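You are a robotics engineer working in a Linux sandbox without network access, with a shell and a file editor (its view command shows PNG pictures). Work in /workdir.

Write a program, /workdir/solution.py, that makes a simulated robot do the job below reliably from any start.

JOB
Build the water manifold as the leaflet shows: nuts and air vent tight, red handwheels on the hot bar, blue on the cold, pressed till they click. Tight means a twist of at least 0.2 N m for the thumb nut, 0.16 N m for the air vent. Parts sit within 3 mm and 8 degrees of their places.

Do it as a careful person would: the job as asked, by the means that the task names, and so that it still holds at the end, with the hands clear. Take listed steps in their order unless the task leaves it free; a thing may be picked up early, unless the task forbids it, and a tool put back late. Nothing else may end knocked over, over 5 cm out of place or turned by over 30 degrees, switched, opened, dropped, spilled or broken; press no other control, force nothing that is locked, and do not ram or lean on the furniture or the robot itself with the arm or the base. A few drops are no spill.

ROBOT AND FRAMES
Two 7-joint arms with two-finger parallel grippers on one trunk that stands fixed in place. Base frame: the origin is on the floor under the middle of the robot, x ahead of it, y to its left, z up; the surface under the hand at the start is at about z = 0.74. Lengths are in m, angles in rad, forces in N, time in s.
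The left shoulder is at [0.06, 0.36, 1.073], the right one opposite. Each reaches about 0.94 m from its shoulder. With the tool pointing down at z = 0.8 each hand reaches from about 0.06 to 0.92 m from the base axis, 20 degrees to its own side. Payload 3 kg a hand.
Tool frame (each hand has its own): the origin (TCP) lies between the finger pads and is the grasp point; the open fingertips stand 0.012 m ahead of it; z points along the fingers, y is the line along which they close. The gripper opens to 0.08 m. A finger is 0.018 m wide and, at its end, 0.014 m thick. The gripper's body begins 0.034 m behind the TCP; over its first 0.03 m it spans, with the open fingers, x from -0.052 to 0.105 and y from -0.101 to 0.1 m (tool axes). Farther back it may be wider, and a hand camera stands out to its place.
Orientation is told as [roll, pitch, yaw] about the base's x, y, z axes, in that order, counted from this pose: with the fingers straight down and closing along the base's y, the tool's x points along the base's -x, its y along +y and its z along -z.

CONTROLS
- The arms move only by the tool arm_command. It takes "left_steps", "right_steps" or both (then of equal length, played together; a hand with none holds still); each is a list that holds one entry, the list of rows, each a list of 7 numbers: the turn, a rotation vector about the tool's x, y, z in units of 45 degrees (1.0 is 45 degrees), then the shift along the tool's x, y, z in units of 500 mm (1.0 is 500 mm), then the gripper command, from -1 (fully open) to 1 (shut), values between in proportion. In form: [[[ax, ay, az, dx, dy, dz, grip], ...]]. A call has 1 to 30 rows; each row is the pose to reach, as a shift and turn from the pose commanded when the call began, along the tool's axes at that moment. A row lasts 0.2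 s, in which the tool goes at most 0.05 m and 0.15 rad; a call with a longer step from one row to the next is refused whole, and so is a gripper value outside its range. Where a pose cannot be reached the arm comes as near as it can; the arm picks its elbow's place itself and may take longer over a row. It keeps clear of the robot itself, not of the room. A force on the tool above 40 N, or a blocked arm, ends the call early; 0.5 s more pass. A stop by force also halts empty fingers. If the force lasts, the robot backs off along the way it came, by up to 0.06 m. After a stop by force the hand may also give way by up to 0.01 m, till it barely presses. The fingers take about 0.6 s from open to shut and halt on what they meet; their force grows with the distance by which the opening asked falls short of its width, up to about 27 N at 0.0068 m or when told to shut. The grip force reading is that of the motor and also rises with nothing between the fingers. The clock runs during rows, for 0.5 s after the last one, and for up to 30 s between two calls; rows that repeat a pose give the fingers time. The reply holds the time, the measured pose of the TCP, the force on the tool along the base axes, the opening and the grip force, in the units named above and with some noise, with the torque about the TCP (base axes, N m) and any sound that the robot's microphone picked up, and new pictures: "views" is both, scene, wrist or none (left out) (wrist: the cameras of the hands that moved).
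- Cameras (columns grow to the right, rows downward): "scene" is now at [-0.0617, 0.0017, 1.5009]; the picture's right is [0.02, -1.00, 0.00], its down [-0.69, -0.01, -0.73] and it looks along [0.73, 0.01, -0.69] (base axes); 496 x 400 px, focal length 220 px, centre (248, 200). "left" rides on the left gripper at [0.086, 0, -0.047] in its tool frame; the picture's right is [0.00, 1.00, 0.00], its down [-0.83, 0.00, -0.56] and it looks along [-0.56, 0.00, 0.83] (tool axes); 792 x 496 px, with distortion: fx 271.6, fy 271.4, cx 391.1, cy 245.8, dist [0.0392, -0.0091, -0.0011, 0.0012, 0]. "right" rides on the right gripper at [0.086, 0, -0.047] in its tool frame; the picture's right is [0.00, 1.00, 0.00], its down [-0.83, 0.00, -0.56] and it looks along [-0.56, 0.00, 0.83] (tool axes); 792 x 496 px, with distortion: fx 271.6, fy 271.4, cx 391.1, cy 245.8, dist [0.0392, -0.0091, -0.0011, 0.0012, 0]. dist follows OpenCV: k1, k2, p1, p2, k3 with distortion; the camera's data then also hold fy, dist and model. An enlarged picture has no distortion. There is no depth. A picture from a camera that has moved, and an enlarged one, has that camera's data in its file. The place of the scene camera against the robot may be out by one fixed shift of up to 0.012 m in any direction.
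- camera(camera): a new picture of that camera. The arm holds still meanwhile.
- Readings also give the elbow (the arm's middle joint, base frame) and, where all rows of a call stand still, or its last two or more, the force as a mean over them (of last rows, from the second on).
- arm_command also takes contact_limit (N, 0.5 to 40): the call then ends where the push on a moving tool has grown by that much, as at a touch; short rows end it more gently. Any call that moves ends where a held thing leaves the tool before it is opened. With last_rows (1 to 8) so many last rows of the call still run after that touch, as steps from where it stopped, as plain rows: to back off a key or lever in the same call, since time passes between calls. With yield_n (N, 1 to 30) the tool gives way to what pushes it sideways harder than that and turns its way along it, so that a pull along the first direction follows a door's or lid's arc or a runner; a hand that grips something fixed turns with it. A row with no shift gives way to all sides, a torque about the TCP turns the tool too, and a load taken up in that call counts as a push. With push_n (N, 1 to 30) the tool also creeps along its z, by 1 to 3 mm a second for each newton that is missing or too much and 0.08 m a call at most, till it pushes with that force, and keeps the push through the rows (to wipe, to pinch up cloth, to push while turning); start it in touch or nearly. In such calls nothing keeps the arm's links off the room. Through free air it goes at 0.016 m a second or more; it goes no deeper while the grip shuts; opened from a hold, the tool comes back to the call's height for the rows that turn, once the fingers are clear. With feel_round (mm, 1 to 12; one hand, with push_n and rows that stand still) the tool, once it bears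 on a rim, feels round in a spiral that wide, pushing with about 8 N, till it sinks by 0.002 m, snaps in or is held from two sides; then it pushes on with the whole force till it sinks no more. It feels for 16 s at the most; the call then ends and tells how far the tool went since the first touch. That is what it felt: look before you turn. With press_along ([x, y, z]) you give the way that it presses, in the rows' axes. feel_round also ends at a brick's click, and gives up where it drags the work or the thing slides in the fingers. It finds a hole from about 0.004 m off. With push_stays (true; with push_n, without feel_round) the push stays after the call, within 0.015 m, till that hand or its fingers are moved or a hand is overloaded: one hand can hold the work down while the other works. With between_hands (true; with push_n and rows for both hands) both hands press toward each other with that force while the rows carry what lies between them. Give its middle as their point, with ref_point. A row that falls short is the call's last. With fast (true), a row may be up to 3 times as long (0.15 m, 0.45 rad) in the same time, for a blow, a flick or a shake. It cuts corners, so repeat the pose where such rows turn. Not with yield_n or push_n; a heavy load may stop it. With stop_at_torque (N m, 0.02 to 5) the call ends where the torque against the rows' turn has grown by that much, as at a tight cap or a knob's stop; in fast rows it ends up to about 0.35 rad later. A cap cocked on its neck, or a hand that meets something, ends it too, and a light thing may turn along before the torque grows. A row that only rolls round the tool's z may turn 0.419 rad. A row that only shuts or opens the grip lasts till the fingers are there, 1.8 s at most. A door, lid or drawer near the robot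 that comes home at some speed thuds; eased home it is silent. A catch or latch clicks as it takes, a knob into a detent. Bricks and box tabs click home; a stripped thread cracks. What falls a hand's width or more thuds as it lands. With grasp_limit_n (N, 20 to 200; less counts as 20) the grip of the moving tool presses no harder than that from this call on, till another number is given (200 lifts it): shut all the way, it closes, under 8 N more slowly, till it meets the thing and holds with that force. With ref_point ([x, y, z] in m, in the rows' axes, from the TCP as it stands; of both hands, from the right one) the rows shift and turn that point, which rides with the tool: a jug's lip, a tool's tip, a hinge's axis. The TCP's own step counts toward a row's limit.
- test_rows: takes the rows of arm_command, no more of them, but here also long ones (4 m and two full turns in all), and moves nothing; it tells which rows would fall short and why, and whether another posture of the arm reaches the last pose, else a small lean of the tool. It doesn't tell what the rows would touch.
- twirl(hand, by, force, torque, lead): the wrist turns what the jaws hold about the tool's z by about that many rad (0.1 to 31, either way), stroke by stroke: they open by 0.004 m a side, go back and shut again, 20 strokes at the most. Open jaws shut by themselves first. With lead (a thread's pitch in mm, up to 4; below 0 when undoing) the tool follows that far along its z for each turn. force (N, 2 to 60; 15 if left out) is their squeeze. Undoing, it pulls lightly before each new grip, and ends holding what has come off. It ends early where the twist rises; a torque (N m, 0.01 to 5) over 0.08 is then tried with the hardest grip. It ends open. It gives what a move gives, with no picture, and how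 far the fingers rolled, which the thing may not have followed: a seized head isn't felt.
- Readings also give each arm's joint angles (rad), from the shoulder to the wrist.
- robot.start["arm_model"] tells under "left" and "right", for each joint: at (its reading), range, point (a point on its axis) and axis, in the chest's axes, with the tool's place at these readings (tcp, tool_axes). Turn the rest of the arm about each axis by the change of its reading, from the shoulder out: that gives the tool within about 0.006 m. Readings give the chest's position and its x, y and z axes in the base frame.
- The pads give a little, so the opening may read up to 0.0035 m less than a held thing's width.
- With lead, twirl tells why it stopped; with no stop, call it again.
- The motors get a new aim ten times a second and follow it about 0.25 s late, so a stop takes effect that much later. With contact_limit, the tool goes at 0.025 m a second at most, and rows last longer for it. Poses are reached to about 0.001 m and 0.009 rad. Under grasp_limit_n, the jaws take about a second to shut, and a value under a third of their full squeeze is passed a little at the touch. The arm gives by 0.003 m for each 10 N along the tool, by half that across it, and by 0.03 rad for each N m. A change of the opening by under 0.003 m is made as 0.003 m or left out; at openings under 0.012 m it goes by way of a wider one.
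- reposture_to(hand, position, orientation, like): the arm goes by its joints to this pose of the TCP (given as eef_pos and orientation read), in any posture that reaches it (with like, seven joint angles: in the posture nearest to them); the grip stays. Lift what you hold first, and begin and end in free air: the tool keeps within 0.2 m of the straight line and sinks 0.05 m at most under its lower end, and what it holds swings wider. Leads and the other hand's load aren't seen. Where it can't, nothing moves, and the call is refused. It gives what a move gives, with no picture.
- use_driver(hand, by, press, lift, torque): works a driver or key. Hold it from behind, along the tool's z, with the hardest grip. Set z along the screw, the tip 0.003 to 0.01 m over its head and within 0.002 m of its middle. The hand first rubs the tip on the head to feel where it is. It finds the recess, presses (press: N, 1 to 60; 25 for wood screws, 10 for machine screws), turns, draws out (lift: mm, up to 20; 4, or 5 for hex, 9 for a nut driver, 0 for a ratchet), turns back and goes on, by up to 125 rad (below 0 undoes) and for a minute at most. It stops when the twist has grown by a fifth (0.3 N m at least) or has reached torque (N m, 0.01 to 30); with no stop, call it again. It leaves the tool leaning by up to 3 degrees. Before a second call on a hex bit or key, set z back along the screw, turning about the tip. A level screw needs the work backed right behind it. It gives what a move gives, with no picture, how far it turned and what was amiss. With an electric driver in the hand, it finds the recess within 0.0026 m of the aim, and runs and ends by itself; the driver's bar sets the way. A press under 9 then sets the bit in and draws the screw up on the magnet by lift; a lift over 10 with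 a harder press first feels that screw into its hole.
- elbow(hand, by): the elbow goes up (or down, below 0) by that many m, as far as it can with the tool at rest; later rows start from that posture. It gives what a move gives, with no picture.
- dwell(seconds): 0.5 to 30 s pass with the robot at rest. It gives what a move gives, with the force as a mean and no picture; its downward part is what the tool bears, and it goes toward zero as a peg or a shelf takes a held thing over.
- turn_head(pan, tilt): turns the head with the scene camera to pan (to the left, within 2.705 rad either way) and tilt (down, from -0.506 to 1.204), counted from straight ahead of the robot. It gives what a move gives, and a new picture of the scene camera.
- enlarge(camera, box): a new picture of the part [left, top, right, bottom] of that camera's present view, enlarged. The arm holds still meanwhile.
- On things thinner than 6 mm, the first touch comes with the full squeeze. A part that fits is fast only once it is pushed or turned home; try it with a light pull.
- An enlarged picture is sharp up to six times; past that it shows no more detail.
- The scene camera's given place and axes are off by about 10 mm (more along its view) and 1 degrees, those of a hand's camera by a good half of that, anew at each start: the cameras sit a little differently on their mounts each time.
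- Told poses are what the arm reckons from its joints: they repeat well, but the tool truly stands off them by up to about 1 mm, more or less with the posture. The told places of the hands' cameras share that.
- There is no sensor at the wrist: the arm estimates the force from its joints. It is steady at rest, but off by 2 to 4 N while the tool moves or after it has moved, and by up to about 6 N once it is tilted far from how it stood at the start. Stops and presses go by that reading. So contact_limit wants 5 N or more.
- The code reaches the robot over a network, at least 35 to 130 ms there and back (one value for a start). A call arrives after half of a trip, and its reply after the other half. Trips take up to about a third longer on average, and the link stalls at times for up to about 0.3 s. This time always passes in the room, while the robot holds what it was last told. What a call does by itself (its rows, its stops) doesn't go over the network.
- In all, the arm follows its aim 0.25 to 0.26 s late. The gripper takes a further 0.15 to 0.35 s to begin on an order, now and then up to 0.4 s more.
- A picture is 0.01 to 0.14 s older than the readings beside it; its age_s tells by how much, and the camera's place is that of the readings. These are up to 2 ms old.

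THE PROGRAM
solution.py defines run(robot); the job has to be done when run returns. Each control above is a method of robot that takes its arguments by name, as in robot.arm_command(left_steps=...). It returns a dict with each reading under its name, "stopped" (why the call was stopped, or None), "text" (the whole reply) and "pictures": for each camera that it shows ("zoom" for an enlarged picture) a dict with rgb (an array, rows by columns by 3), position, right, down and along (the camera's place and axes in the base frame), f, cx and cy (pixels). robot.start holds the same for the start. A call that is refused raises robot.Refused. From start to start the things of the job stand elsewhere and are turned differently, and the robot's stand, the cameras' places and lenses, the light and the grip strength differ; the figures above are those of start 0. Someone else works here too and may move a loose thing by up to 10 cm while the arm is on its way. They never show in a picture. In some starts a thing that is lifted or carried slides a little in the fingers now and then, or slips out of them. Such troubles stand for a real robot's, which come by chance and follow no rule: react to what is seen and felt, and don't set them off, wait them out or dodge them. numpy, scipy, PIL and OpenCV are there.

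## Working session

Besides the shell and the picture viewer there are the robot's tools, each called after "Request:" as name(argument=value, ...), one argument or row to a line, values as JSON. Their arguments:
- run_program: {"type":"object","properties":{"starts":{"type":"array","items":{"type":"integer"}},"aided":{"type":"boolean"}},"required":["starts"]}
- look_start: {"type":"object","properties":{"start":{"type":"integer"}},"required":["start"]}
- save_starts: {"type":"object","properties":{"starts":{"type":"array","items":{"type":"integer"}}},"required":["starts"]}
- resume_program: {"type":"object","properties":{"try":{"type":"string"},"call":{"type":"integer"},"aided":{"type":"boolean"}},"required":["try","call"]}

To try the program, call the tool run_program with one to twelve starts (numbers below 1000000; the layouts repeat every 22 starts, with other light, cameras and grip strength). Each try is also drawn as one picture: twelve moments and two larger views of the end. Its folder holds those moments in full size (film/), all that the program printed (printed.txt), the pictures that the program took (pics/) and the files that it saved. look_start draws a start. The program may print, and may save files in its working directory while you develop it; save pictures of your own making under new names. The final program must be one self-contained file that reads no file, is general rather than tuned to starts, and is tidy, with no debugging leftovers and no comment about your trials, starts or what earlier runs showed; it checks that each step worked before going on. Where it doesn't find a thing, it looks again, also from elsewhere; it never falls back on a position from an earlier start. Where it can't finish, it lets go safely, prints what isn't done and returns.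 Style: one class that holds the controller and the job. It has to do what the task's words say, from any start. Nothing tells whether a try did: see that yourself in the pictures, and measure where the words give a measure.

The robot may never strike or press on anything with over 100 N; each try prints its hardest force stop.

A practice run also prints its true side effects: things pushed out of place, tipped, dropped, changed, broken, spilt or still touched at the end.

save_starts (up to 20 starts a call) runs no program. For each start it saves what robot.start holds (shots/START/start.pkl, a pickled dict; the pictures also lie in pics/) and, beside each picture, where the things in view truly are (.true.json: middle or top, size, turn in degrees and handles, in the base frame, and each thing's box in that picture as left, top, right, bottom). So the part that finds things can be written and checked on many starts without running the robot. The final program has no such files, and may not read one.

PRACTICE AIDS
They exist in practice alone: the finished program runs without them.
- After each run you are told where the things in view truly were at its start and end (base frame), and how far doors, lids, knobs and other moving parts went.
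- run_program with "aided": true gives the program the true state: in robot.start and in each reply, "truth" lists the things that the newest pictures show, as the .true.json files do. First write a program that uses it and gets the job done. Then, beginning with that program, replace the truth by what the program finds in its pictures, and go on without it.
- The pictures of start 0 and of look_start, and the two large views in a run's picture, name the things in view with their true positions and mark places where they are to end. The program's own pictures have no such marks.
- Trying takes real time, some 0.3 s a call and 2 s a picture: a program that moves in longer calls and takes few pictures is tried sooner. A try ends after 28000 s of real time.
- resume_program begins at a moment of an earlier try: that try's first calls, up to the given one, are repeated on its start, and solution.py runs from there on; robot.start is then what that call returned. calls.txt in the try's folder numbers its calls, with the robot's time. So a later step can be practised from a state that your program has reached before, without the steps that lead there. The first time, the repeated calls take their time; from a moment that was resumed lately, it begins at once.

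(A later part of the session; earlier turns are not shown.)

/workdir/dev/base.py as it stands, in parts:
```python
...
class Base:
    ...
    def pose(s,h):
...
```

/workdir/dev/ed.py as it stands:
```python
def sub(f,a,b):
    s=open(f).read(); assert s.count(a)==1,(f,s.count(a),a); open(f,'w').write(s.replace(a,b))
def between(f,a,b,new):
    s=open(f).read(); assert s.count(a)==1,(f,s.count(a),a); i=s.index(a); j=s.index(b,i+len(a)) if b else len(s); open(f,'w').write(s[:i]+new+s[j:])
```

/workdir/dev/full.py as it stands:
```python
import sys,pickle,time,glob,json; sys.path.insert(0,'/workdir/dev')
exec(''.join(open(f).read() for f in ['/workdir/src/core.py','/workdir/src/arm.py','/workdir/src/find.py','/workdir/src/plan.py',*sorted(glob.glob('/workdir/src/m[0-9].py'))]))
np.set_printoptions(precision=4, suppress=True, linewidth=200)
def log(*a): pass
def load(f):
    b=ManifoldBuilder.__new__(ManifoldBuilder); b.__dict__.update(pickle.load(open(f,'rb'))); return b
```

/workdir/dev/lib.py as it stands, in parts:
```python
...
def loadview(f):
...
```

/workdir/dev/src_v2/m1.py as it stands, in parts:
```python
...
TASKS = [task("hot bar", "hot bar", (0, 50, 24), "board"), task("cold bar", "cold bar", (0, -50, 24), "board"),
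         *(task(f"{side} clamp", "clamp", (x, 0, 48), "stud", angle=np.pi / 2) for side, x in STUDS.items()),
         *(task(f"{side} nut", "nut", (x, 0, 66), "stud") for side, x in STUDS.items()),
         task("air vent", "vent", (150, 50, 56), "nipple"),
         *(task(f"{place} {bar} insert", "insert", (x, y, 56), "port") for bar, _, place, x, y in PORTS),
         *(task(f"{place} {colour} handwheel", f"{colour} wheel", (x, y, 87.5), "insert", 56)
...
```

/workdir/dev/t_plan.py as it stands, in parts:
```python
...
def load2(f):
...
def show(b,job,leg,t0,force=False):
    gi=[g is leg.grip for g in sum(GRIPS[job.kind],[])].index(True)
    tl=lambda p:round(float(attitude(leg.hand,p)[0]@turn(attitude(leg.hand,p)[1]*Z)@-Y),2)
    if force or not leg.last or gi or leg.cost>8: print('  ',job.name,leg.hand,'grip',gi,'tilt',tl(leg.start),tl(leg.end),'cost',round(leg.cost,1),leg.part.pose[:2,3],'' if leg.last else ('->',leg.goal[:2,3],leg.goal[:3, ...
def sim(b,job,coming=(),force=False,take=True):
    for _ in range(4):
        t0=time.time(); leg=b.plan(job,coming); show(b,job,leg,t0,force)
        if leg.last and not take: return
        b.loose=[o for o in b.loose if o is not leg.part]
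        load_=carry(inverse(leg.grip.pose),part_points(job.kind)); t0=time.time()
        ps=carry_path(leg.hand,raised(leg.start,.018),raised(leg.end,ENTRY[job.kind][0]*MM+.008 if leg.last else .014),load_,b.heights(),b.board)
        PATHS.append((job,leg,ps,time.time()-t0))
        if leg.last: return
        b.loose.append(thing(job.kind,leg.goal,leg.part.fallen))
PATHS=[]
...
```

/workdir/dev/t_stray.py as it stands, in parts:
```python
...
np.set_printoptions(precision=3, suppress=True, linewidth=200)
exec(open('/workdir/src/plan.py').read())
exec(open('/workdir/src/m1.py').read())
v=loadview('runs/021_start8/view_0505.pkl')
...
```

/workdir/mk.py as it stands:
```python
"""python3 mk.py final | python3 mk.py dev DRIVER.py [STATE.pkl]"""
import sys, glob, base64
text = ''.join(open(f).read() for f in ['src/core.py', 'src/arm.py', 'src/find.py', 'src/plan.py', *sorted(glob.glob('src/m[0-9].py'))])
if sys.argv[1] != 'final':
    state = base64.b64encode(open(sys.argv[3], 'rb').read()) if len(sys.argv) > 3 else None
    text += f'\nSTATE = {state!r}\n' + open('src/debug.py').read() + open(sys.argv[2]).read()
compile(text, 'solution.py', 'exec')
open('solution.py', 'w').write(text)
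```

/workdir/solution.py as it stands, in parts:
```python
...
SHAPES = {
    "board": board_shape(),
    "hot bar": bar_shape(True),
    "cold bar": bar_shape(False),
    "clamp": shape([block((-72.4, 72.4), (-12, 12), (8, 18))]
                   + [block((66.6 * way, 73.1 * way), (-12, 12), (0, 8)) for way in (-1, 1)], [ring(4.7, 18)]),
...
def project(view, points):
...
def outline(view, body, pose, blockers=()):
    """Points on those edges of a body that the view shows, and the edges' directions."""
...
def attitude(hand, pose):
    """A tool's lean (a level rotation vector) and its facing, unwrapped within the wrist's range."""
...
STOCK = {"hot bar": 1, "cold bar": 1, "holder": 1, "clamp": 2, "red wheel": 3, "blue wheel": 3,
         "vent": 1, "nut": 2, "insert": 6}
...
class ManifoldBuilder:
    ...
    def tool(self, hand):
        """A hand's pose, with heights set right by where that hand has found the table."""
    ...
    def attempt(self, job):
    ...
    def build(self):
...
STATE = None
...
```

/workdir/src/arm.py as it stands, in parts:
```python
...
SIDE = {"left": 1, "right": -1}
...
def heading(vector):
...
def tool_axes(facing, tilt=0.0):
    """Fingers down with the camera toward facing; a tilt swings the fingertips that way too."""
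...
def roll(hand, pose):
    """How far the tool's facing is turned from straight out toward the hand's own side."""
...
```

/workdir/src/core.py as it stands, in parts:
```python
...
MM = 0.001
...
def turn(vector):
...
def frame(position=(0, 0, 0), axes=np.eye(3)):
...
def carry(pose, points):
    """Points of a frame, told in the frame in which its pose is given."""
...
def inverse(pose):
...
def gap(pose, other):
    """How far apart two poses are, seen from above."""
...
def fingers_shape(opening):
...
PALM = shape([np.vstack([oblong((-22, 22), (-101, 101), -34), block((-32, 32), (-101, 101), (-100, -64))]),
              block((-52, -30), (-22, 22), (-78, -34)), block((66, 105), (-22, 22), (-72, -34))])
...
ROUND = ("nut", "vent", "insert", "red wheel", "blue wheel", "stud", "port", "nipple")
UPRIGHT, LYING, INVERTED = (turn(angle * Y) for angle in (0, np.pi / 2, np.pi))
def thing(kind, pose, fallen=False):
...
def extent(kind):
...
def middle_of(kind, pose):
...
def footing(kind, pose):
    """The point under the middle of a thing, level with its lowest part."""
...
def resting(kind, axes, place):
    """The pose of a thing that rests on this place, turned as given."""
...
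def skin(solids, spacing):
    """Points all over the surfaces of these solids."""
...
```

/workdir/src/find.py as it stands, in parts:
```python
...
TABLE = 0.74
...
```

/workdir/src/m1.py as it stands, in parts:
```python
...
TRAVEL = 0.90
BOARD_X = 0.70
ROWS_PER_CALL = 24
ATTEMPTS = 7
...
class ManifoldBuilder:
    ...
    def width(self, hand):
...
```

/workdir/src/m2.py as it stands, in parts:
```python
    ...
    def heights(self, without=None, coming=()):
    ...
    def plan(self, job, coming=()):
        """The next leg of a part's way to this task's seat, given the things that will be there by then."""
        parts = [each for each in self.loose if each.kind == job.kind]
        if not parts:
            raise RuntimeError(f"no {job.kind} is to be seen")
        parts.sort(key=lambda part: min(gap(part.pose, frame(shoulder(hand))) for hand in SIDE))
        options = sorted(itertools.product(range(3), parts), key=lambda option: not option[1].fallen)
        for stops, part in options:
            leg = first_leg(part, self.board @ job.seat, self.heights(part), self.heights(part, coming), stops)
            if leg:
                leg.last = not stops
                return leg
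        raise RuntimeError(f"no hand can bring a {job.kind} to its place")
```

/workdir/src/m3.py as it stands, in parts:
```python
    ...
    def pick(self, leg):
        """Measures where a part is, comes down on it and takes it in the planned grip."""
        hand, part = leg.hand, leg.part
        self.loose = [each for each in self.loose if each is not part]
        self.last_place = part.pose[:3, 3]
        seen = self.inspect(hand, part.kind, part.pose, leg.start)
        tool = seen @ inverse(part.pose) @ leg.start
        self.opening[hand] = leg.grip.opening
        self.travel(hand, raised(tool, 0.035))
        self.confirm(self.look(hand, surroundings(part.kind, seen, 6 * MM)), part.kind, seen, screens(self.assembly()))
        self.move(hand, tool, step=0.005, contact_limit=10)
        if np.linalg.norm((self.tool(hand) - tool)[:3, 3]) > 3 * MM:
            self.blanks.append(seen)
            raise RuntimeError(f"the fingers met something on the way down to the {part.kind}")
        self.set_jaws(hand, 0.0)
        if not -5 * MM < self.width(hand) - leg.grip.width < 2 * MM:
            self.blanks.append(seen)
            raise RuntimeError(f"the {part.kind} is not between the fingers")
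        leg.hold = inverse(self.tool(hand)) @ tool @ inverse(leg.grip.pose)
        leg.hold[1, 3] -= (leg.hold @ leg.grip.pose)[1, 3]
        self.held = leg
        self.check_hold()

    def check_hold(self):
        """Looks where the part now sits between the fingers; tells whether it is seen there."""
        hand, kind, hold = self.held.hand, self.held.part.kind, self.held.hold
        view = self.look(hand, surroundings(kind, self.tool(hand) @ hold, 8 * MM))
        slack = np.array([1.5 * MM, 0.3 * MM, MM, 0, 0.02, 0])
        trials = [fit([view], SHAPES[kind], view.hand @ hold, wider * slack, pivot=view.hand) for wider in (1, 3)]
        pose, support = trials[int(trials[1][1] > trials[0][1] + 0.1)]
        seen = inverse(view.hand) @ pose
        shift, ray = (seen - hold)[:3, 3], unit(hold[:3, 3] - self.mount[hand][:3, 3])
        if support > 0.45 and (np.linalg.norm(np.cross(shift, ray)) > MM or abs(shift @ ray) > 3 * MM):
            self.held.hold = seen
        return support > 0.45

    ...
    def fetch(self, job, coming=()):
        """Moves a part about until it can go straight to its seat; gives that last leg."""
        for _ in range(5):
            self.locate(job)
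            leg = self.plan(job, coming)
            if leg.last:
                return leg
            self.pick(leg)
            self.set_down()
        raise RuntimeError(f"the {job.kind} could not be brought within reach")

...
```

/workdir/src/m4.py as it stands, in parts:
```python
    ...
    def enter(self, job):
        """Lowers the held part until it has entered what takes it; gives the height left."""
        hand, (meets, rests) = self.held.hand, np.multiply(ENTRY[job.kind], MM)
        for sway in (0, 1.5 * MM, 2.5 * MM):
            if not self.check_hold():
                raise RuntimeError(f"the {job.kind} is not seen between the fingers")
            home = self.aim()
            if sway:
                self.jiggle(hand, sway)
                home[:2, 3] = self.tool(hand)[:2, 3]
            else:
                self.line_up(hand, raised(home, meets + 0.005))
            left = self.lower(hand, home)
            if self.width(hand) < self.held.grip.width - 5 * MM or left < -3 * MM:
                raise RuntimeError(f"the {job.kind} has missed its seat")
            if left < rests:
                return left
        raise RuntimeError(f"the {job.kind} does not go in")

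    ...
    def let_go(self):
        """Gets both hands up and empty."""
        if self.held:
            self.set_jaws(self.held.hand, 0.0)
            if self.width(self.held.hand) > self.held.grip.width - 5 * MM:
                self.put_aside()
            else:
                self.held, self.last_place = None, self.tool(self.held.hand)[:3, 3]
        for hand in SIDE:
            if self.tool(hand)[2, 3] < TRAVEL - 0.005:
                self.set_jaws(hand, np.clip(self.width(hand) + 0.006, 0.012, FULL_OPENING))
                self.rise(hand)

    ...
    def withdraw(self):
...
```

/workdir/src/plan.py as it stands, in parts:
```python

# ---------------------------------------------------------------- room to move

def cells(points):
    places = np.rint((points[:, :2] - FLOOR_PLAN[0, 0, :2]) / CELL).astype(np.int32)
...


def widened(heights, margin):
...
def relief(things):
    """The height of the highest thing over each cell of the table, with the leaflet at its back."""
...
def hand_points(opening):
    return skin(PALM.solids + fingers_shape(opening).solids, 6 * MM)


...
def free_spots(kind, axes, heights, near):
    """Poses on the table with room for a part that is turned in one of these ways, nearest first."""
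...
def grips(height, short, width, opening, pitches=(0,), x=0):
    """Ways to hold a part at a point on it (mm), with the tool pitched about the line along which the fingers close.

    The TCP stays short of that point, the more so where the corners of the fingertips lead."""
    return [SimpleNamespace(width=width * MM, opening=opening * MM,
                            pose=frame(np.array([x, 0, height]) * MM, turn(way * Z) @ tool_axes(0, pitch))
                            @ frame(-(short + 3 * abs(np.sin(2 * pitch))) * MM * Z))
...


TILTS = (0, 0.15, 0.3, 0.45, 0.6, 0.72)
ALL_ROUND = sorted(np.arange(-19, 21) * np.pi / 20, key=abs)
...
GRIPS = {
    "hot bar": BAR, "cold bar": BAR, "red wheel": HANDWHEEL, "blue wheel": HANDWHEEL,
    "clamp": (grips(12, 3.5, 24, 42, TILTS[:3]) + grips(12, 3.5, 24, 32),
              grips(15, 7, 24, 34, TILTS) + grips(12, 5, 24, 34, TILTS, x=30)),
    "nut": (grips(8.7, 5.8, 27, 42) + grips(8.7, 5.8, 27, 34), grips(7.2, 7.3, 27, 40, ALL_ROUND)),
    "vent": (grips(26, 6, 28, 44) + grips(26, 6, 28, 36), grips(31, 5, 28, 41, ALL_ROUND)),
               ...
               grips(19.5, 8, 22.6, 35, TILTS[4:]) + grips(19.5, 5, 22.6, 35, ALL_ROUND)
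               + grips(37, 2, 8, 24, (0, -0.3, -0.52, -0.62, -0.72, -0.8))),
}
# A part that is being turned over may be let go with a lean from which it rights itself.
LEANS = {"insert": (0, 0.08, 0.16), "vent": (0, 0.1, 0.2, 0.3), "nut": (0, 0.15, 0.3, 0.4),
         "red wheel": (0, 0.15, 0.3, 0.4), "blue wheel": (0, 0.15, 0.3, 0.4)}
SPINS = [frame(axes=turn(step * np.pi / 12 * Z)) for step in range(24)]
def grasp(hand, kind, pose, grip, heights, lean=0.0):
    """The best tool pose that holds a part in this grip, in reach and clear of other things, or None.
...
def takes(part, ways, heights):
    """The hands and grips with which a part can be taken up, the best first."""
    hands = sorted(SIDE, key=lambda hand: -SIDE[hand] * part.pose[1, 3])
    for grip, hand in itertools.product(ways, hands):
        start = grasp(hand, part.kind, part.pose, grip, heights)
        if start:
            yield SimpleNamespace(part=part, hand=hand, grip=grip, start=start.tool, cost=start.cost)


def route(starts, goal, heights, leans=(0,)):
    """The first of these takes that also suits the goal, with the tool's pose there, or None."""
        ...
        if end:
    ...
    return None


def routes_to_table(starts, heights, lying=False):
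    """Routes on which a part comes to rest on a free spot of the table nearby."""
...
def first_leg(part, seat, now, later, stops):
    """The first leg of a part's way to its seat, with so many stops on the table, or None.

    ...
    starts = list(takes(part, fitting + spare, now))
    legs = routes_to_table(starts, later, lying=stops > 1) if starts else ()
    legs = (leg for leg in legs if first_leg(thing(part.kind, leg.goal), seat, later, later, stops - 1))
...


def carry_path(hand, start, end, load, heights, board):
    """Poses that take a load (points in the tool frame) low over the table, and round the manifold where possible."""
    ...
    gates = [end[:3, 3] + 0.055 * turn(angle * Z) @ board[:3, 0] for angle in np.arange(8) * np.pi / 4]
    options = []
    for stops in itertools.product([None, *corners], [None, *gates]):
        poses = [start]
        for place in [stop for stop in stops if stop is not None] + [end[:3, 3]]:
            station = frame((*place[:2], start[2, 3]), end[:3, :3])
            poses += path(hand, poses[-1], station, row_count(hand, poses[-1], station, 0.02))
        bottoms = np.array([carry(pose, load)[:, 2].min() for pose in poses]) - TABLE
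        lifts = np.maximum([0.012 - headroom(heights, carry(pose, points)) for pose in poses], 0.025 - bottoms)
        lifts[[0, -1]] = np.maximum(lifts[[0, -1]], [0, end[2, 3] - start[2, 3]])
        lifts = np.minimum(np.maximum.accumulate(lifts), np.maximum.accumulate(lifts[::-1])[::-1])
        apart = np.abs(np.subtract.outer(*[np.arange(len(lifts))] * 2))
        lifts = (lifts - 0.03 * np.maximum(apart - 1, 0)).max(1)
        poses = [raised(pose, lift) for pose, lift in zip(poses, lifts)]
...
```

View /workdir/v/a.png

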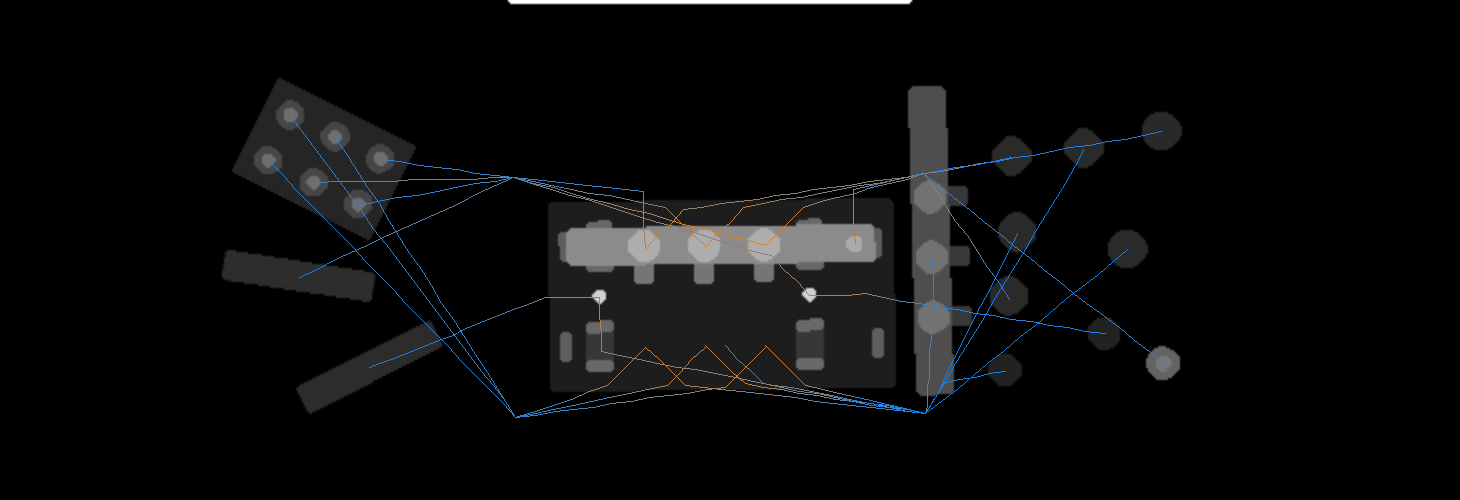

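```bash
cd /workdir; python3 - <<'E'
exec(open('dev/ed.py').read())
f='src/plan.py'
between(f,'    legs = routes_to_table(starts, later, lying','def carry_path(','''    options = []
    for leg in routes_to_table(starts, later, lying=stops > 1) if starts else ():
        onward = first_leg(thing(part.kind, leg.goal), seat, later, later, stops - 1)
        if onward:
            leg.cost += onward.cost + 5 * gap(part.pose, leg.goal)
            options.append(leg)
        if len(options) == (10 if stops == 1 else 1):
            break
    return min(options, key=lambda leg: leg.cost, default=None)


''')
sub(f,'''    for grip, hand in itertools.product(ways, hands):''','''    for (rank, grip), hand in itertools.product(enumerate(ways), hands):''')
sub(f,'''start=start.tool, cost=start.cost)''','''start=start.tool, cost=start.cost + 0.2 * rank)''')
E
cat > dev/t_fall.py <<'E'
__name__='x'; exec(open('/workdir/dev/t_plan.py').read())
def case(name,kind,axes,place):
    f=glob.glob(f'runs/021_start1/state_*_{name}.pkl')[0]; b=load2(f); job=TASKS[len(b.done)]
    b.loose=[t for t in b.loose if t.kind!=kind]+[thing(kind,resting(kind,axes,np.array(place)),True)]
    print(kind,place,axes[:,2].round(2))
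    try: sim(b,job,force=True)
    except RuntimeError as e: print('   FAIL',e)
for a in (0,1.57,3.14,4.7):
    for t in (1.57,1.3): case('left_cold_insert','insert',turn(a*Z)@turn(t*Y),(0.774,0.271,TABLE))
case('left_cold_insert','insert',turn(1*Z)@turn(1.3*Y),(0.83,0.1,TABLE))
case('left_cold_insert','insert',turn(4*Z)@turn(1.57*Y),(0.585,0.1,TABLE))
case('air_vent','vent',turn(1*Z)@LYING,(0.8,-0.2,TABLE))
case('left_red_handwheel','red wheel',INVERTED,(0.75,-0.2,TABLE))
case('left_nut','nut',INVERTED,(0.7,-0.2,TABLE))
E
OMP_NUM_THREADS=1 timeout 570 python3 dev/t_fall.py
```

```text
(no output)
```

```bash
cd /workdir; pgrep -fa t_fall; sed -n '/^def routes_to_table/,/^def carry_path/p' src/plan.py; OMP_NUM_THREADS=1 timeout 100 python3 -u dev/t_fall.py
```

```text
def routes_to_table(starts, heights, lying=False):
    """Routes on which a part comes to rest on a free spot of the table nearby."""
    part = starts[0].part
    near = footing(part.kind, part.pose)
    if part.kind in ROUND:
        near[0] = 0.7
        ways = [turn(angle * Z) @ LYING for angle in (np.pi, 2.2, -2.2)] if lying else [UPRIGHT]
    else:
        ways = [turn(angle * Z) for angle in (heading(part.pose[:3, 0]), 0, np.pi / 2)]
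    spots = itertools.islice(free_spots(part.kind, ways, heights, near), 300)
    return filter(None, (route(starts, spot, heights, LEANS.get(part.kind, (0,))) for spot in spots))


def first_leg(part, seat, now, later, stops):
    """The first leg of a part's way to its seat, with so many stops on the table, or None.

    now and later are the heights of the other things at this leg's start and for all that follows."""
    fitting, spare = GRIPS[part.kind]
    if not stops:
        return route(takes(part, fitting, later), seat, later)
    starts = list(takes(part, fitting + spare, now))
    options = []
    for leg in routes_to_table(starts, later, lying=stops > 1) if starts else ():
        onward = first_leg(thing(part.kind, leg.goal), seat, later, later, stops - 1)
        if onward:
            leg.cost += onward.cost + 5 * gap(part.pose, leg.goal)
            options.append(leg)
        if len(options) == (10 if stops == 1 else 1):
            break
    return min(options, key=lambda leg: leg.cost, default=None)


def carry_path(hand, start, end, load, heights, board):
insert (0.774, 0.271, 0.74) [1. 0. 0.]
   FAIL no hand can bring a insert to its place
insert (0.774, 0.271, 0.74) [0.96 0.   0.27]
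   FAIL no hand can bring a insert to its place
insert (0.774, 0.271, 0.74) [0. 1. 0.]
```

```bash
cd /workdir; cat > dev/t_x.py <<'E'
exec(open('/workdir/dev/full.py').read())
H=relief([])
print(len(hand_points(.035)))
def tab(kind,a0,a1):
    p0=resting(kind,a0,np.array([.72,.3,TABLE])); p1=resting(kind,a1,np.array([.7,.3,TABLE]))
    for i,g in enumerate(sum(GRIPS[kind],[])):
        s=grasp('left',kind,p0,g,H)
        if s:
            out=[]
            for lean in (0,.08,.16,.25,.33,.4):
                e=grasp('left',kind,p1,g,H,lean); out.append(int(bool(e)))
            if any(out): print(kind,i,'w',g.width,'pitch',round(np.arctan2(g.pose[0,2],-g.pose[2,2]),2),out)
print('90');tab('insert',turn(np.pi*Z)@LYING,UPRIGHT)
print('74');tab('insert',turn(np.pi*Z)@turn(1.3*Y),UPRIGHT)
tab('vent',turn(np.pi*Z)@LYING,UPRIGHT)
tab('red wheel',turn(np.pi*Z)@LYING,UPRIGHT)
print('inv');tab('red wheel',INVERTED,turn(np.pi*Z)@LYING);print();tab('red wheel',INVERTED,LYING)
print('nut');tab('nut',turn(np.pi*Z)@LYING,UPRIGHT);tab('nut',INVERTED,LYING)
for p in (-.3,-.4,-.5,-.6,-.7,-.8,.7,.78,.9):
    print(p, round(1e3*carry(frame(axes=tool_axes(0,p)),PALM.corners)[:,2].min(),1))
E
OMP_NUM_THREADS=1 timeout 100 python3 -u dev/t_x.py
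```

```text
8594
90
insert 15 w 0.022600000000000002 pitch -0.79 [0, 0, 0, 1, 1, 1]
insert 17 w 0.022600000000000002 pitch -0.94 [0, 0, 0, 0, 0, 1]
74
insert 13 w 0.022600000000000002 pitch -0.63 [0, 0, 1, 1, 1, 1]
insert 15 w 0.022600000000000002 pitch -0.79 [0, 0, 0, 1, 1, 1]
insert 17 w 0.022600000000000002 pitch -0.94 [0, 0, 0, 0, 0, 1]
insert 48 w 0.008 pitch -0.52 [1, 1, 1, 1, 1, 1]
insert 49 w 0.008 pitch -0.62 [1, 1, 1, 1, 1, 1]
insert 50 w 0.008 pitch -0.72 [0, 1, 1, 1, 1, 1]
insert 51 w 0.008 pitch -0.8 [0, 0, 1, 1, 1, 1]
vent 11 w 0.028 pitch -0.79 [0, 0, 1, 1, 1, 1]
vent 13 w 0.028 pitch -0.94 [0, 0, 0, 0, 1, 1]
red wheel 17 w 0.033 pitch -0.79 [0, 0, 0, 0, 1, 1]
inv
red wheel 37 w 0.033 pitch -2.36 [0, 0, 0, 0, 1, 1]

red wheel 37 w 0.033 pitch -2.36 [0, 0, 0, 0, 1, 1]
nut
nut 11 w 0.027 pitch -0.79 [0, 0, 0, 0, 1, 1]
-0.3 1.5
-0.4 -9.6
-0.5 -20.5
-0.6 -31.2
-0.7 -41.6
-0.8 -51.6
0.7 -7.5
0.78 -12.4
0.9 -19.6
```

```bash
cd /workdir; python3 - <<'E'
exec(open('dev/ed.py').read())
f='src/plan.py'
between(f,'def route(','def first_leg(','''def route(starts, goal, heights):
    """The first of these takes that also suits the goal, with the tool's pose there, or None."""
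    for take in starts:
        end = grasp(take.hand, take.part.kind, goal, take.grip, heights, take.lean)
        if end:
            return SimpleNamespace(**{**vars(take), "cost": take.cost + end.cost, "end": end.tool, "goal": goal})
    return None


def routes_to_table(starts, heights, lying=False):
    """Routes on which a part comes to rest on a free spot of the table nearby."""
    kind, pose = starts[0].part.kind, starts[0].part.pose
    near, ways = footing(kind, pose), [turn(angle * Z) for angle in (heading(pose[:3, 0]), 0, np.pi / 2)]
    if kind in ROUND:
        near[0], bare = BOARD_X, relief([])
        ways = [turn(angle * Z) @ LYING for angle in (np.pi, 2.4, -2.4, 0)] if lying else [UPRIGHT]
        for take in starts:
            spots = [resting(kind, way, np.array([0.55, 0.3 * SIDE[take.hand], TABLE])) for way in ways]
            take.lean = next((lean for lean in LEANS[kind] for spot in spots
                              if grasp(take.hand, kind, spot, take.grip, bare, lean)), None)
        starts = sorted((take for take in starts if take.lean is not None), key=lambda take: take.lean)
    spots = itertools.islice(free_spots(kind, ways, heights, near), 300 if starts else 0)
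    return filter(None, (route(starts, spot, heights) for spot in spots))


''')
sub(f,'''            yield SimpleNamespace(part=part, hand=hand, grip=grip, start=start.tool, cost=start.cost + 0.2 * rank)''','''            yield SimpleNamespace(part=part, hand=hand, grip=grip, start=start.tool, lean=0.0,
                                  cost=start.cost + 0.2 * rank)''')
sub(f,'grips(37, 2, 8, 24,','grips(37, 3.5, 8, 24,')
sub(f,'''    return skin(PALM.solids + fingers_shape(opening).solids, 6 * MM)''','''    points = skin(PALM.solids + fingers_shape(opening).solids, 6 * MM)
    return points[points[:, 2] > -0.08]''')
sub(f,'''LEANS = {"insert": (0, 0.08, 0.16), "vent": (0, 0.1, 0.2, 0.3), "nut": (0, 0.15, 0.3, 0.4),
         "red wheel": (0, 0.15, 0.3, 0.4), "blue wheel": (0, 0.15, 0.3, 0.4)}''','''LEANS = {"insert": (0, 0.08, 0.15, 0.24), "vent": (0, 0.08, 0.16, 0.3), "nut": (0, 0.15, 0.32, 0.42),
         "red wheel": (0, 0.15, 0.32, 0.42), "blue wheel": (0, 0.15, 0.32, 0.42)}''')
sub('src/m1.py','BOARD_X = 0.70\n','')
sub(f,'''def cells(points):''','''BOARD_X = 0.70  # how far out both hands work with ease


def cells(points):''')
sub(f,'''room to move

BOARD_X''','''room to move

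BOARD_X''')
E
OMP_NUM_THREADS=1 timeout 280 python3 -u dev/t_fall.py
```

```text
insert (0.774, 0.271, 0.74) [1. 0. 0.]
   FAIL no hand can bring a insert to its place
insert (0.774, 0.271, 0.74) [0.96 0.   0.27]
   FAIL no hand can bring a insert to its place
insert (0.774, 0.271, 0.74) [0. 1. 0.]
   left cold insert left grip 51 tilt 0.77 -0.65 cost 21.3 [0.774  0.2501] ('->', array([0.712, 0.296]), array([0., 0., 1.])) 0.9
   left cold insert left grip 0 tilt 0.0 0.0 cost 0.2 [0.712 0.296]  0.1
insert (0.774, 0.271, 0.74) [0.   0.96 0.27]
   left cold insert left grip 48 tilt 0.78 -0.52 cost 16.0 [0.774  0.2514] ('->', array([0.712, 0.296]), array([0., 0., 1.])) 1.0
   left cold insert left grip 0 tilt 0.0 0.0 cost 0.2 [0.712 0.296]  0.1
insert (0.774, 0.271, 0.74) [-1.  0.  0.]
   FAIL no hand can bring a insert to its place
insert (0.774, 0.271, 0.74) [-0.96  0.    0.27]
   left cold insert left grip 50 tilt 0.56 -0.64 cost 29.2 [0.7936 0.271 ] ('->', array([0.712, 0.296]), array([0., 0., 1.])) 0.8
   left cold insert left grip 0 tilt 0.0 0.0 cost 0.2 [0.712 0.296]  0.1
insert (0.774, 0.271, 0.74) [-0.01 -1.    0.  ]
   left cold insert left grip 21 tilt 0.31 0.31 cost 33.0 [0.7742 0.2919] ('->', array([0.7009, 0.296 ]), array([-1.,  0.,  0.])) 2.3
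   left cold insert left grip 51 tilt 0.77 -0.65 cost 26.6 [0.7009 0.296 ] ('->', array([0.696, 0.296]), array([0., 0., 1.])) 0.9
   left cold insert left grip 0 tilt 0.0 0.0 cost 0.2 [0.696 0.296]  0.1
insert (0.774, 0.271, 0.74) [-0.01 -0.96  0.27]
   left cold insert left grip 21 tilt 0.04 0.31 cost 32.9 [0.7742 0.2906] ('->', array([0.7009, 0.296 ]), array([-1.,  0.,  0.])) 2.3
   left cold insert left grip 51 tilt 0.77 -0.65 cost 26.6 [0.7009 0.296 ] ('->', array([0.696, 0.296]), array([0., 0., 1.])) 0.9
   left cold insert left grip 0 tilt 0.0 0.0 cost 0.2 [0.696 0.296]  0.1
insert (0.83, 0.1, 0.74) [0.52 0.81 0.27]
   FAIL no hand can bring a insert to its place
insert (0.585, 0.1, 0.74) [-0.65 -0.76  0.  ]
   FAIL no hand can bring a insert to its place
vent (0.8, -0.2, 0.74) [0.54 0.84 0.  ]
   air vent right grip 21 tilt 0.0 -0.0 cost 25.8 [ 0.7899 -0.2176] ('->', array([ 0.656, -0.232]), array([-1.,  0.,  0.])) 2.2
   air vent right grip 11 tilt 0.79 -0.63 cost 8.8 [ 0.656 -0.232] ('->', array([ 0.664, -0.2  ]), array([0., 0., 1.])) 0.9
   air vent right grip 0 tilt 0.0 0.0 cost 0.1 [ 0.664 -0.2  ]  0.1
red wheel (0.75, -0.2, 0.74) [ 0.  0. -1.]
   left red handwheel right grip 37 tilt 0.79 -0.47 cost 44.4 [ 0.75 -0.2 ] ('->', array([ 0.7045, -0.232 ]), array([-1.,  0.,  0.])) 2.6
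   left red handwheel right grip 17 tilt 0.79 -0.47 cost 15.2 [ 0.7045 -0.232 ] ('->', array([ 0.712, -0.232]), array([0., 0., 1.])) 1.2
   left red handwheel right grip 2 tilt 0.3 0.3 cost 0.8 [ 0.712 -0.232]  0.1
nut (0.7, -0.2, 0.74) [ 0.  0. -1.]
   FAIL no hand can bring a nut to its place
```

```bash
cd /workdir; python3 - <<'E'
exec(open('dev/ed.py').read())
f='src/plan.py'
sub(f,'''    return [SimpleNamespace(width=width * MM, opening=opening * MM,
''','''    return [SimpleNamespace(widths=np.add(width, (-5, 2)) * MM, opening=opening * MM,
''')
sub(f,'grips(7.2, 7.3, 27, 40, ALL_ROUND)','grips(6.9, 8.2, 27, 40, ALL_ROUND)')
sub(f,'def carry_path(','''def scoop(part, heights):
    """A route that takes a fallen part out of a tight place into the open, gripped whichever way the hand fits."""
    foot, size = footing(part.kind, part.pose), extent(part.kind) / MM
    height = (middle_of(part.kind, part.pose) - foot)[2] / MM
    ways = grips(height, max(6.5, 15 - height), (10, size + 4), size + 12, (*TILTS, -0.15, -0.3))
    starts = list(takes(thing(part.kind, frame(foot)), ways, heights))
    crowded = np.maximum(heights, widened(np.where(heights > TABLE + 0.03, heights, 0), 0.08))
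    leg = next(routes_to_table(starts, crowded), None) if starts else None
    return leg and SimpleNamespace(**{**vars(leg), "part": part})


def carry_path(''')
f='src/m2.py'
between(f,'        options = sorted(itertools.product(range(3), parts)',None,'''        for group in ([part for part in parts if part.fallen], [part for part in parts if not part.fallen]):
            for stops, part in itertools.product(range(4 if job.kind in ROUND else 2), group):
                now, later = self.heights(part), self.heights(part, coming)
                leg = first_leg(part, self.board @ job.seat, now, later, stops) if stops < 3 else scoop(part, now)
                if leg:
                    leg.last = not stops
                    return leg
        raise RuntimeError(f"no hand can bring the {job.name} to its place")
''')
f='src/m3.py'
sub(f,'''        if not -5 * MM < self.width(hand) - leg.grip.width < 2 * MM:''','''        if not self.holds(leg):''')
sub(f,'''    def check_hold(self):''','''    def holds(self, leg):
        return leg.grip.widths[0] < self.width(leg.hand) < leg.grip.widths[1]

    def check_hold(self):''')
sub(f,'for _ in range(5):','for _ in range(6):')
f='src/m4.py'
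sub(f,'''if self.width(hand) < self.held.grip.width - 5 * MM or left''','''if not self.holds(self.held) or left''')
sub(f,'''if self.width(self.held.hand) > self.held.grip.width - 5 * MM:''','''if self.width(self.held.hand) > 3 * MM:''')
sub('dev/t_plan.py','''gi=[g is leg.grip for g in sum(GRIPS[job.kind],[])].index(True)''','''gi=([g is leg.grip for g in sum(GRIPS[job.kind],[])]+[True]).index(True)''')
sub('dev/t_plan.py','''        b.loose.append(thing(job.kind,leg.goal,leg.part.fallen))''','''        b.loose.append(thing(job.kind,leg.goal if leg.grip.widths[0]!=0.005 or 0 else resting(job.kind,(leg.end@inverse(leg.start)@leg.part.pose)[:3,:3],leg.goal[:3,3]),leg.part.fallen))''')
sub('dev/t_plan.py','for _ in range(4):','for _ in range(6):')
s=open('dev/t_fall.py').read()
s=s.replace("for a in (0,1.57,3.14,4.7):","for a in (0,3.14):").replace("(1.57,1.3)","(1.57,)").replace("case('air_vent'","#").replace("case('left_red","#")
open('dev/t_fall.py','w').write(s)
E
OMP_NUM_THREADS=1 timeout 280 python3 -u dev/t_fall.py | cut -c1-150
```

```text
insert (0.774, 0.271, 0.74) [1. 0. 0.]
   left cold insert left grip 52 tilt 0.45 0.45 cost 6.0 [0.7531 0.271 ] ('->', array([0.696, 0.312]), array([0., 0., 1.])) 0.5
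   left cold insert left grip 17 tilt 0.63 0.63 cost 21.8 [0.7131 0.3208] ('->', array([0.7169, 0.312 ]), array([-1.,  0.,  0.])) 1.0
   left cold insert left grip 51 tilt 0.77 -0.65 cost 16.7 [0.7169 0.312 ] ('->', array([0.696, 0.312]), array([0., 0., 1.])) 0.9
   left cold insert left grip 0 tilt 0.0 0.0 cost 0.1 [0.696 0.312]  0.1
insert (0.774, 0.271, 0.74) [-1.  0.  0.]
   left cold insert left grip 52 tilt 0.45 0.45 cost 6.0 [0.7949 0.271 ] ('->', array([0.696, 0.312]), array([0., 0., 1.])) 0.5
   left cold insert left grip 15 tilt 0.78 -0.55 cost 15.2 [0.6788 0.3032] ('->', array([0.68 , 0.312]), array([0., 0., 1.])) 0.9
   left cold insert left grip 0 tilt 0.0 0.0 cost 0.1 [0.68  0.312]  0.1
insert (0.83, 0.1, 0.74) [0.52 0.81 0.27]
   FAIL no hand can bring the left cold insert to its place
insert (0.585, 0.1, 0.74) [-0.65 -0.76  0.  ]
   left cold insert left grip 52 tilt 0.45 0.45 cost 5.6 [0.5972 0.1146] ('->', array([0.696, 0.312]), array([0., 0., 1.])) 0.7
   left cold insert left grip 22 tilt -0.31 -0.31 cost 26.3 [0.7062 0.2958] ('->', array([0.7169, 0.312 ]), array([-1.,  0.,  0.])) 1.0
   left cold insert left grip 51 tilt 0.77 -0.65 cost 16.7 [0.7169 0.312 ] ('->', array([0.696, 0.312]), array([0., 0., 1.])) 0.8
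   left cold insert left grip 0 tilt 0.0 0.0 cost 0.1 [0.696 0.312]  0.1
nut (0.7, -0.2, 0.74) [ 0.  0. -1.]
   left nut right grip 42 tilt 0.15 0.15 cost 15.9 [ 0.7 -0.2] ('->', array([ 0.648, -0.248]), array([0., 0., 1.])) 0.7
   left nut right grip 33 tilt 0.63 -0.52 cost 46.6 [ 0.648 -0.248] ('->', array([ 0.6545, -0.2699]), array([-0.7,  0.7,  0. ])) 8.1
   left nut right grip 11 tilt 0.79 -0.47 cost 15.6 [ 0.6545 -0.2699] ('->', array([ 0.616, -0.2  ]), array([0., 0., 1.])) 7.3
   left nut left grip 0 tilt 0.0 0.0 cost 0.6 [ 0.616 -0.2  ]  0.1
```

```bash
cd /workdir; python3 - <<'E'
exec(open('dev/ed.py').read())
f='src/plan.py'
sub(f,'''    ways = grips(height, max(6.5, 15 - height), (10, size + 4), size + 12, (*TILTS, -0.15, -0.3))''','''    ways = grips(height, max(8, 15 - height), (10, size + 4), size + 12, sorted(np.arange(-4, 11) * 0.075, key=abs))''')
sub(f,'''    leg = next(routes_to_table(starts, crowded), None) if starts else None
''','''    legs = itertools.islice(routes_to_table(starts, crowded), 30) if starts else ()
    leg = min(legs, key=lambda leg: leg.cost, default=None)
''')
E
cat > src/debug.py <<'E'
import pickle, base64, traceback, time
np.set_printoptions(precision=4, suppress=True, linewidth=200)
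LOG = open('log.txt', 'w'); CALLS = [0]; PICS = [0]; QUIET = [0]
M = ManifoldBuilder
def log(*a):
    print(f'[{CALLS[0]}]', *a, file=LOG, flush=True)
_call = M.call
def call(self, control, **k):
    r = _call(self, control, **k); CALLS[0] += 1
    h = k.get('hand') or ('left' if 'left_steps' in k else 'right')
    if control not in ('camera', 'enlarge'):
        o = {a: b for a, b in k.items() if not a.endswith('_steps')}
        extra = [l for l in r['text'].splitlines() if not l.startswith(('left_', 'right_', 'time_s', 'chest', 'head', 'left joints', 'right joints'))]
        log(control, h, o, 'pos', self.tool(h)[:3, 3], 'w', r[h + '_width'], 'g', r[h + '_grip_force'], 'F', r[h + '_force'], 'T', r[h + '_ft_torque'], '|', ' '.join(extra))
    return r
M.call = call
def snap(self, name):
    d = {k: v for k, v in vars(self).items() if k not in ('robot', 'state', 'pictures') and not callable(v)}
    pickle.dump(dict(d, calls=CALLS[0], pictures={h: dict(f=p['f'], cx=p['cx'], cy=p['cy']) for h, p in self.pictures.items()}), open(f'state_{CALLS[0]:04d}_{name}.pkl', 'wb'))
def begin(robot):
    b = M(robot)
    if STATE:
        b.__dict__.update(pickle.loads(base64.b64decode(STATE))); CALLS[0] = b.calls
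        b.done = [j for j in TASKS if j.name in [d.name for d in b.done]]
        for p in b.pictures.values(): p['rgb'] = np.zeros((496, 792, 3), np.uint8)
    return b
def keep(view, name):
    d = {k: v for k, v in vars(view).items() if k not in ('tint', 'blockers', 'rgb')}
    d['png'] = cv2.imencode('.png', view.rgb)[1]
    pickle.dump(d, open(f'view_{name}.pkl', 'wb'))
def overlay(view, body, p, blockers=()):
    im = view.rgb.copy()
    for q in project(view, outline(view, body, p, blockers)[0][::4]): cv2.circle(im, tuple((q * 8).astype(int)), 6, (0, 255, 0), -1, cv2.LINE_AA, 3)
    PICS[0] += 1; cv2.imwrite(f'fit_{CALLS[0]:04d}_{PICS[0]}.jpg', im[..., ::-1])
def quiet(f, *a, **k):
    QUIET[0] += 1
    try: return f(*a, **k)
    finally: QUIET[0] -= 1
_fit = fit
def fit(views, body, pose, slack, blockers=(), pivot=None):
    p, s = _fit(views, body, pose, slack, blockers, pivot)
    if not QUIET[0]:
        overlay(views[0], body, p, blockers)
        log('  fit', [k for k, v in SHAPES.items() if v is body][0], p[:3, 3], 'd', ((p - pose)[:3, 3] * 1e3).round(2), 'turn', Rotation.from_matrix((p @ inverse(pose))[:3, :3]).as_rotvec().round(3), 'sup', round(float(s), 2))
    return p, s
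_spot = spot_things
def spot_things(view, *a):
    f = quiet(_spot, view, *a); keep(view, f'{CALLS[0]:04d}')
    log('  spotted', [(t.kind, *t.pose[:2, 3].round(3).tolist()) for t in f]); return f
_strays = strays
def strays(view, kind, *a):
    g = quiet(_strays, view, kind, *a); keep(view, f'stray{CALLS[0]:04d}')
    log('  strays', kind, [(middle_of(kind, ps[0]).round(3).tolist(), ps[0][:3, 2].round(1).tolist(), len(ps)) for ps in g[:4]]); return g
_recognise = recognise
def recognise(views, kind, guesses, blockers):
    p, s = quiet(_recognise, views, kind, guesses, blockers)
    for i, v in enumerate(views): overlay(v, SHAPES[kind], p, blockers); keep(v, f'close{CALLS[0]:04d}_{i}')
    pickle.dump((kind, guesses), open(f'guess{CALLS[0]:04d}.pkl', 'wb'))
    log('  recognised', kind, middle_of(kind, p), p[:3, 2].round(2), 'foot', round(1e3 * (footing(kind, p)[2] - TABLE), 1), 'sup', round(float(s), 2)); return p, s
def traced(name, tell):
    f = getattr(M, name)
    def g(self, *a, **k):
        r = f(self, *a, **k); log('>', name, *tell(self, r, *a)); return r
    setattr(M, name, g)
def pitch_of(h, p): return round(float(attitude(h, p)[0] @ turn(attitude(h, p)[1] * Z) @ -Y), 2), round(float(roll(h, p)), 2)
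traced('plan', lambda b, l, job, *a: (job.name, l.hand, 'grip', ([g is l.grip for g in sum(GRIPS[job.kind], [])] + [True]).index(True), l.part.pose[:3, 3], pitch_of(l.hand, l.start), pitch_of(l.hand, l.end), 'cost', round(l.cost, 1), 'LAST' if l.last else l.goal[:3, 3]))
traced('lower', lambda b, r, *a: (round(r * 1e3, 1),))
traced('enter', lambda b, r, job: (job.name, round(r * 1e3, 1)))
traced('press', lambda b, r, kind, force: (kind, round(r * 1e3, 1), b.clicked))
traced('jiggle', lambda b, r, *a: ())
_install = M.install
def install(self, job):
    log('=====', job.name)
    if not self.entered: snap(self, job.name.replace(' ', '_'))
    try: return _install(self, job)
    except RuntimeError as e:
        log('TROUBLE', e); snap(self, 'trouble'); raise
M.install = install
E
cat > dev/d_all.py <<'E'
def run(robot):
    b = begin(robot)
    try:
        if STATE:
            for job in TASKS[len(b.done):]: b.attempt(b.install, job)
            b.withdraw()
        else:
            b.build()
    except Exception:
        snap(b, 'crash'); print(traceback.format_exc()[-700:])
E
python3 mk.py dev dev/d_all.py && python3 -m pyflakes solution.py 2>/dev/null | head; python3 - <<'E'
exec(open('/workdir/dev/full.py').read())
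for f,s in (('runs/021_start1/view_0076.pkl',0),):
    pass
exec(open('/workdir/dev/lib.py').read().split('from sheet import sheet')[1])
for r in ('021_start1','021_start6','021_start10'):
    st=load(glob.glob(f'runs/{r}/state_*_hot_bar.pkl')[0]); vs=sorted(glob.glob(f'runs/{r}/view_*.pkl'))[:2]; loose=[]
    for f in vs:
        t0=time.time(); loose=spot_things(loadview(f),STOCK,[thing('board',st.board)],loose); print(r,len(loose),round(time.time()-t0,1),{k:sum(t.kind==k for t in loose) for k in STOCK if sum(t.kind==k for t in loose)!=STOCK[k]})
E
```

```text
021_start1 10 7.2 {'hot bar': 0, 'holder': 0, 'clamp': 0, 'insert': 0}
021_start1 20 4.6 {}
021_start6 10 5.7 {'hot bar': 0, 'holder': 0, 'clamp': 0, 'insert': 0}
021_start6 20 4.8 {}
021_start10 10 5.1 {'hot bar': 0, 'holder': 0, 'clamp': 0, 'insert': 0}
021_start10 20 4.1 {}
```

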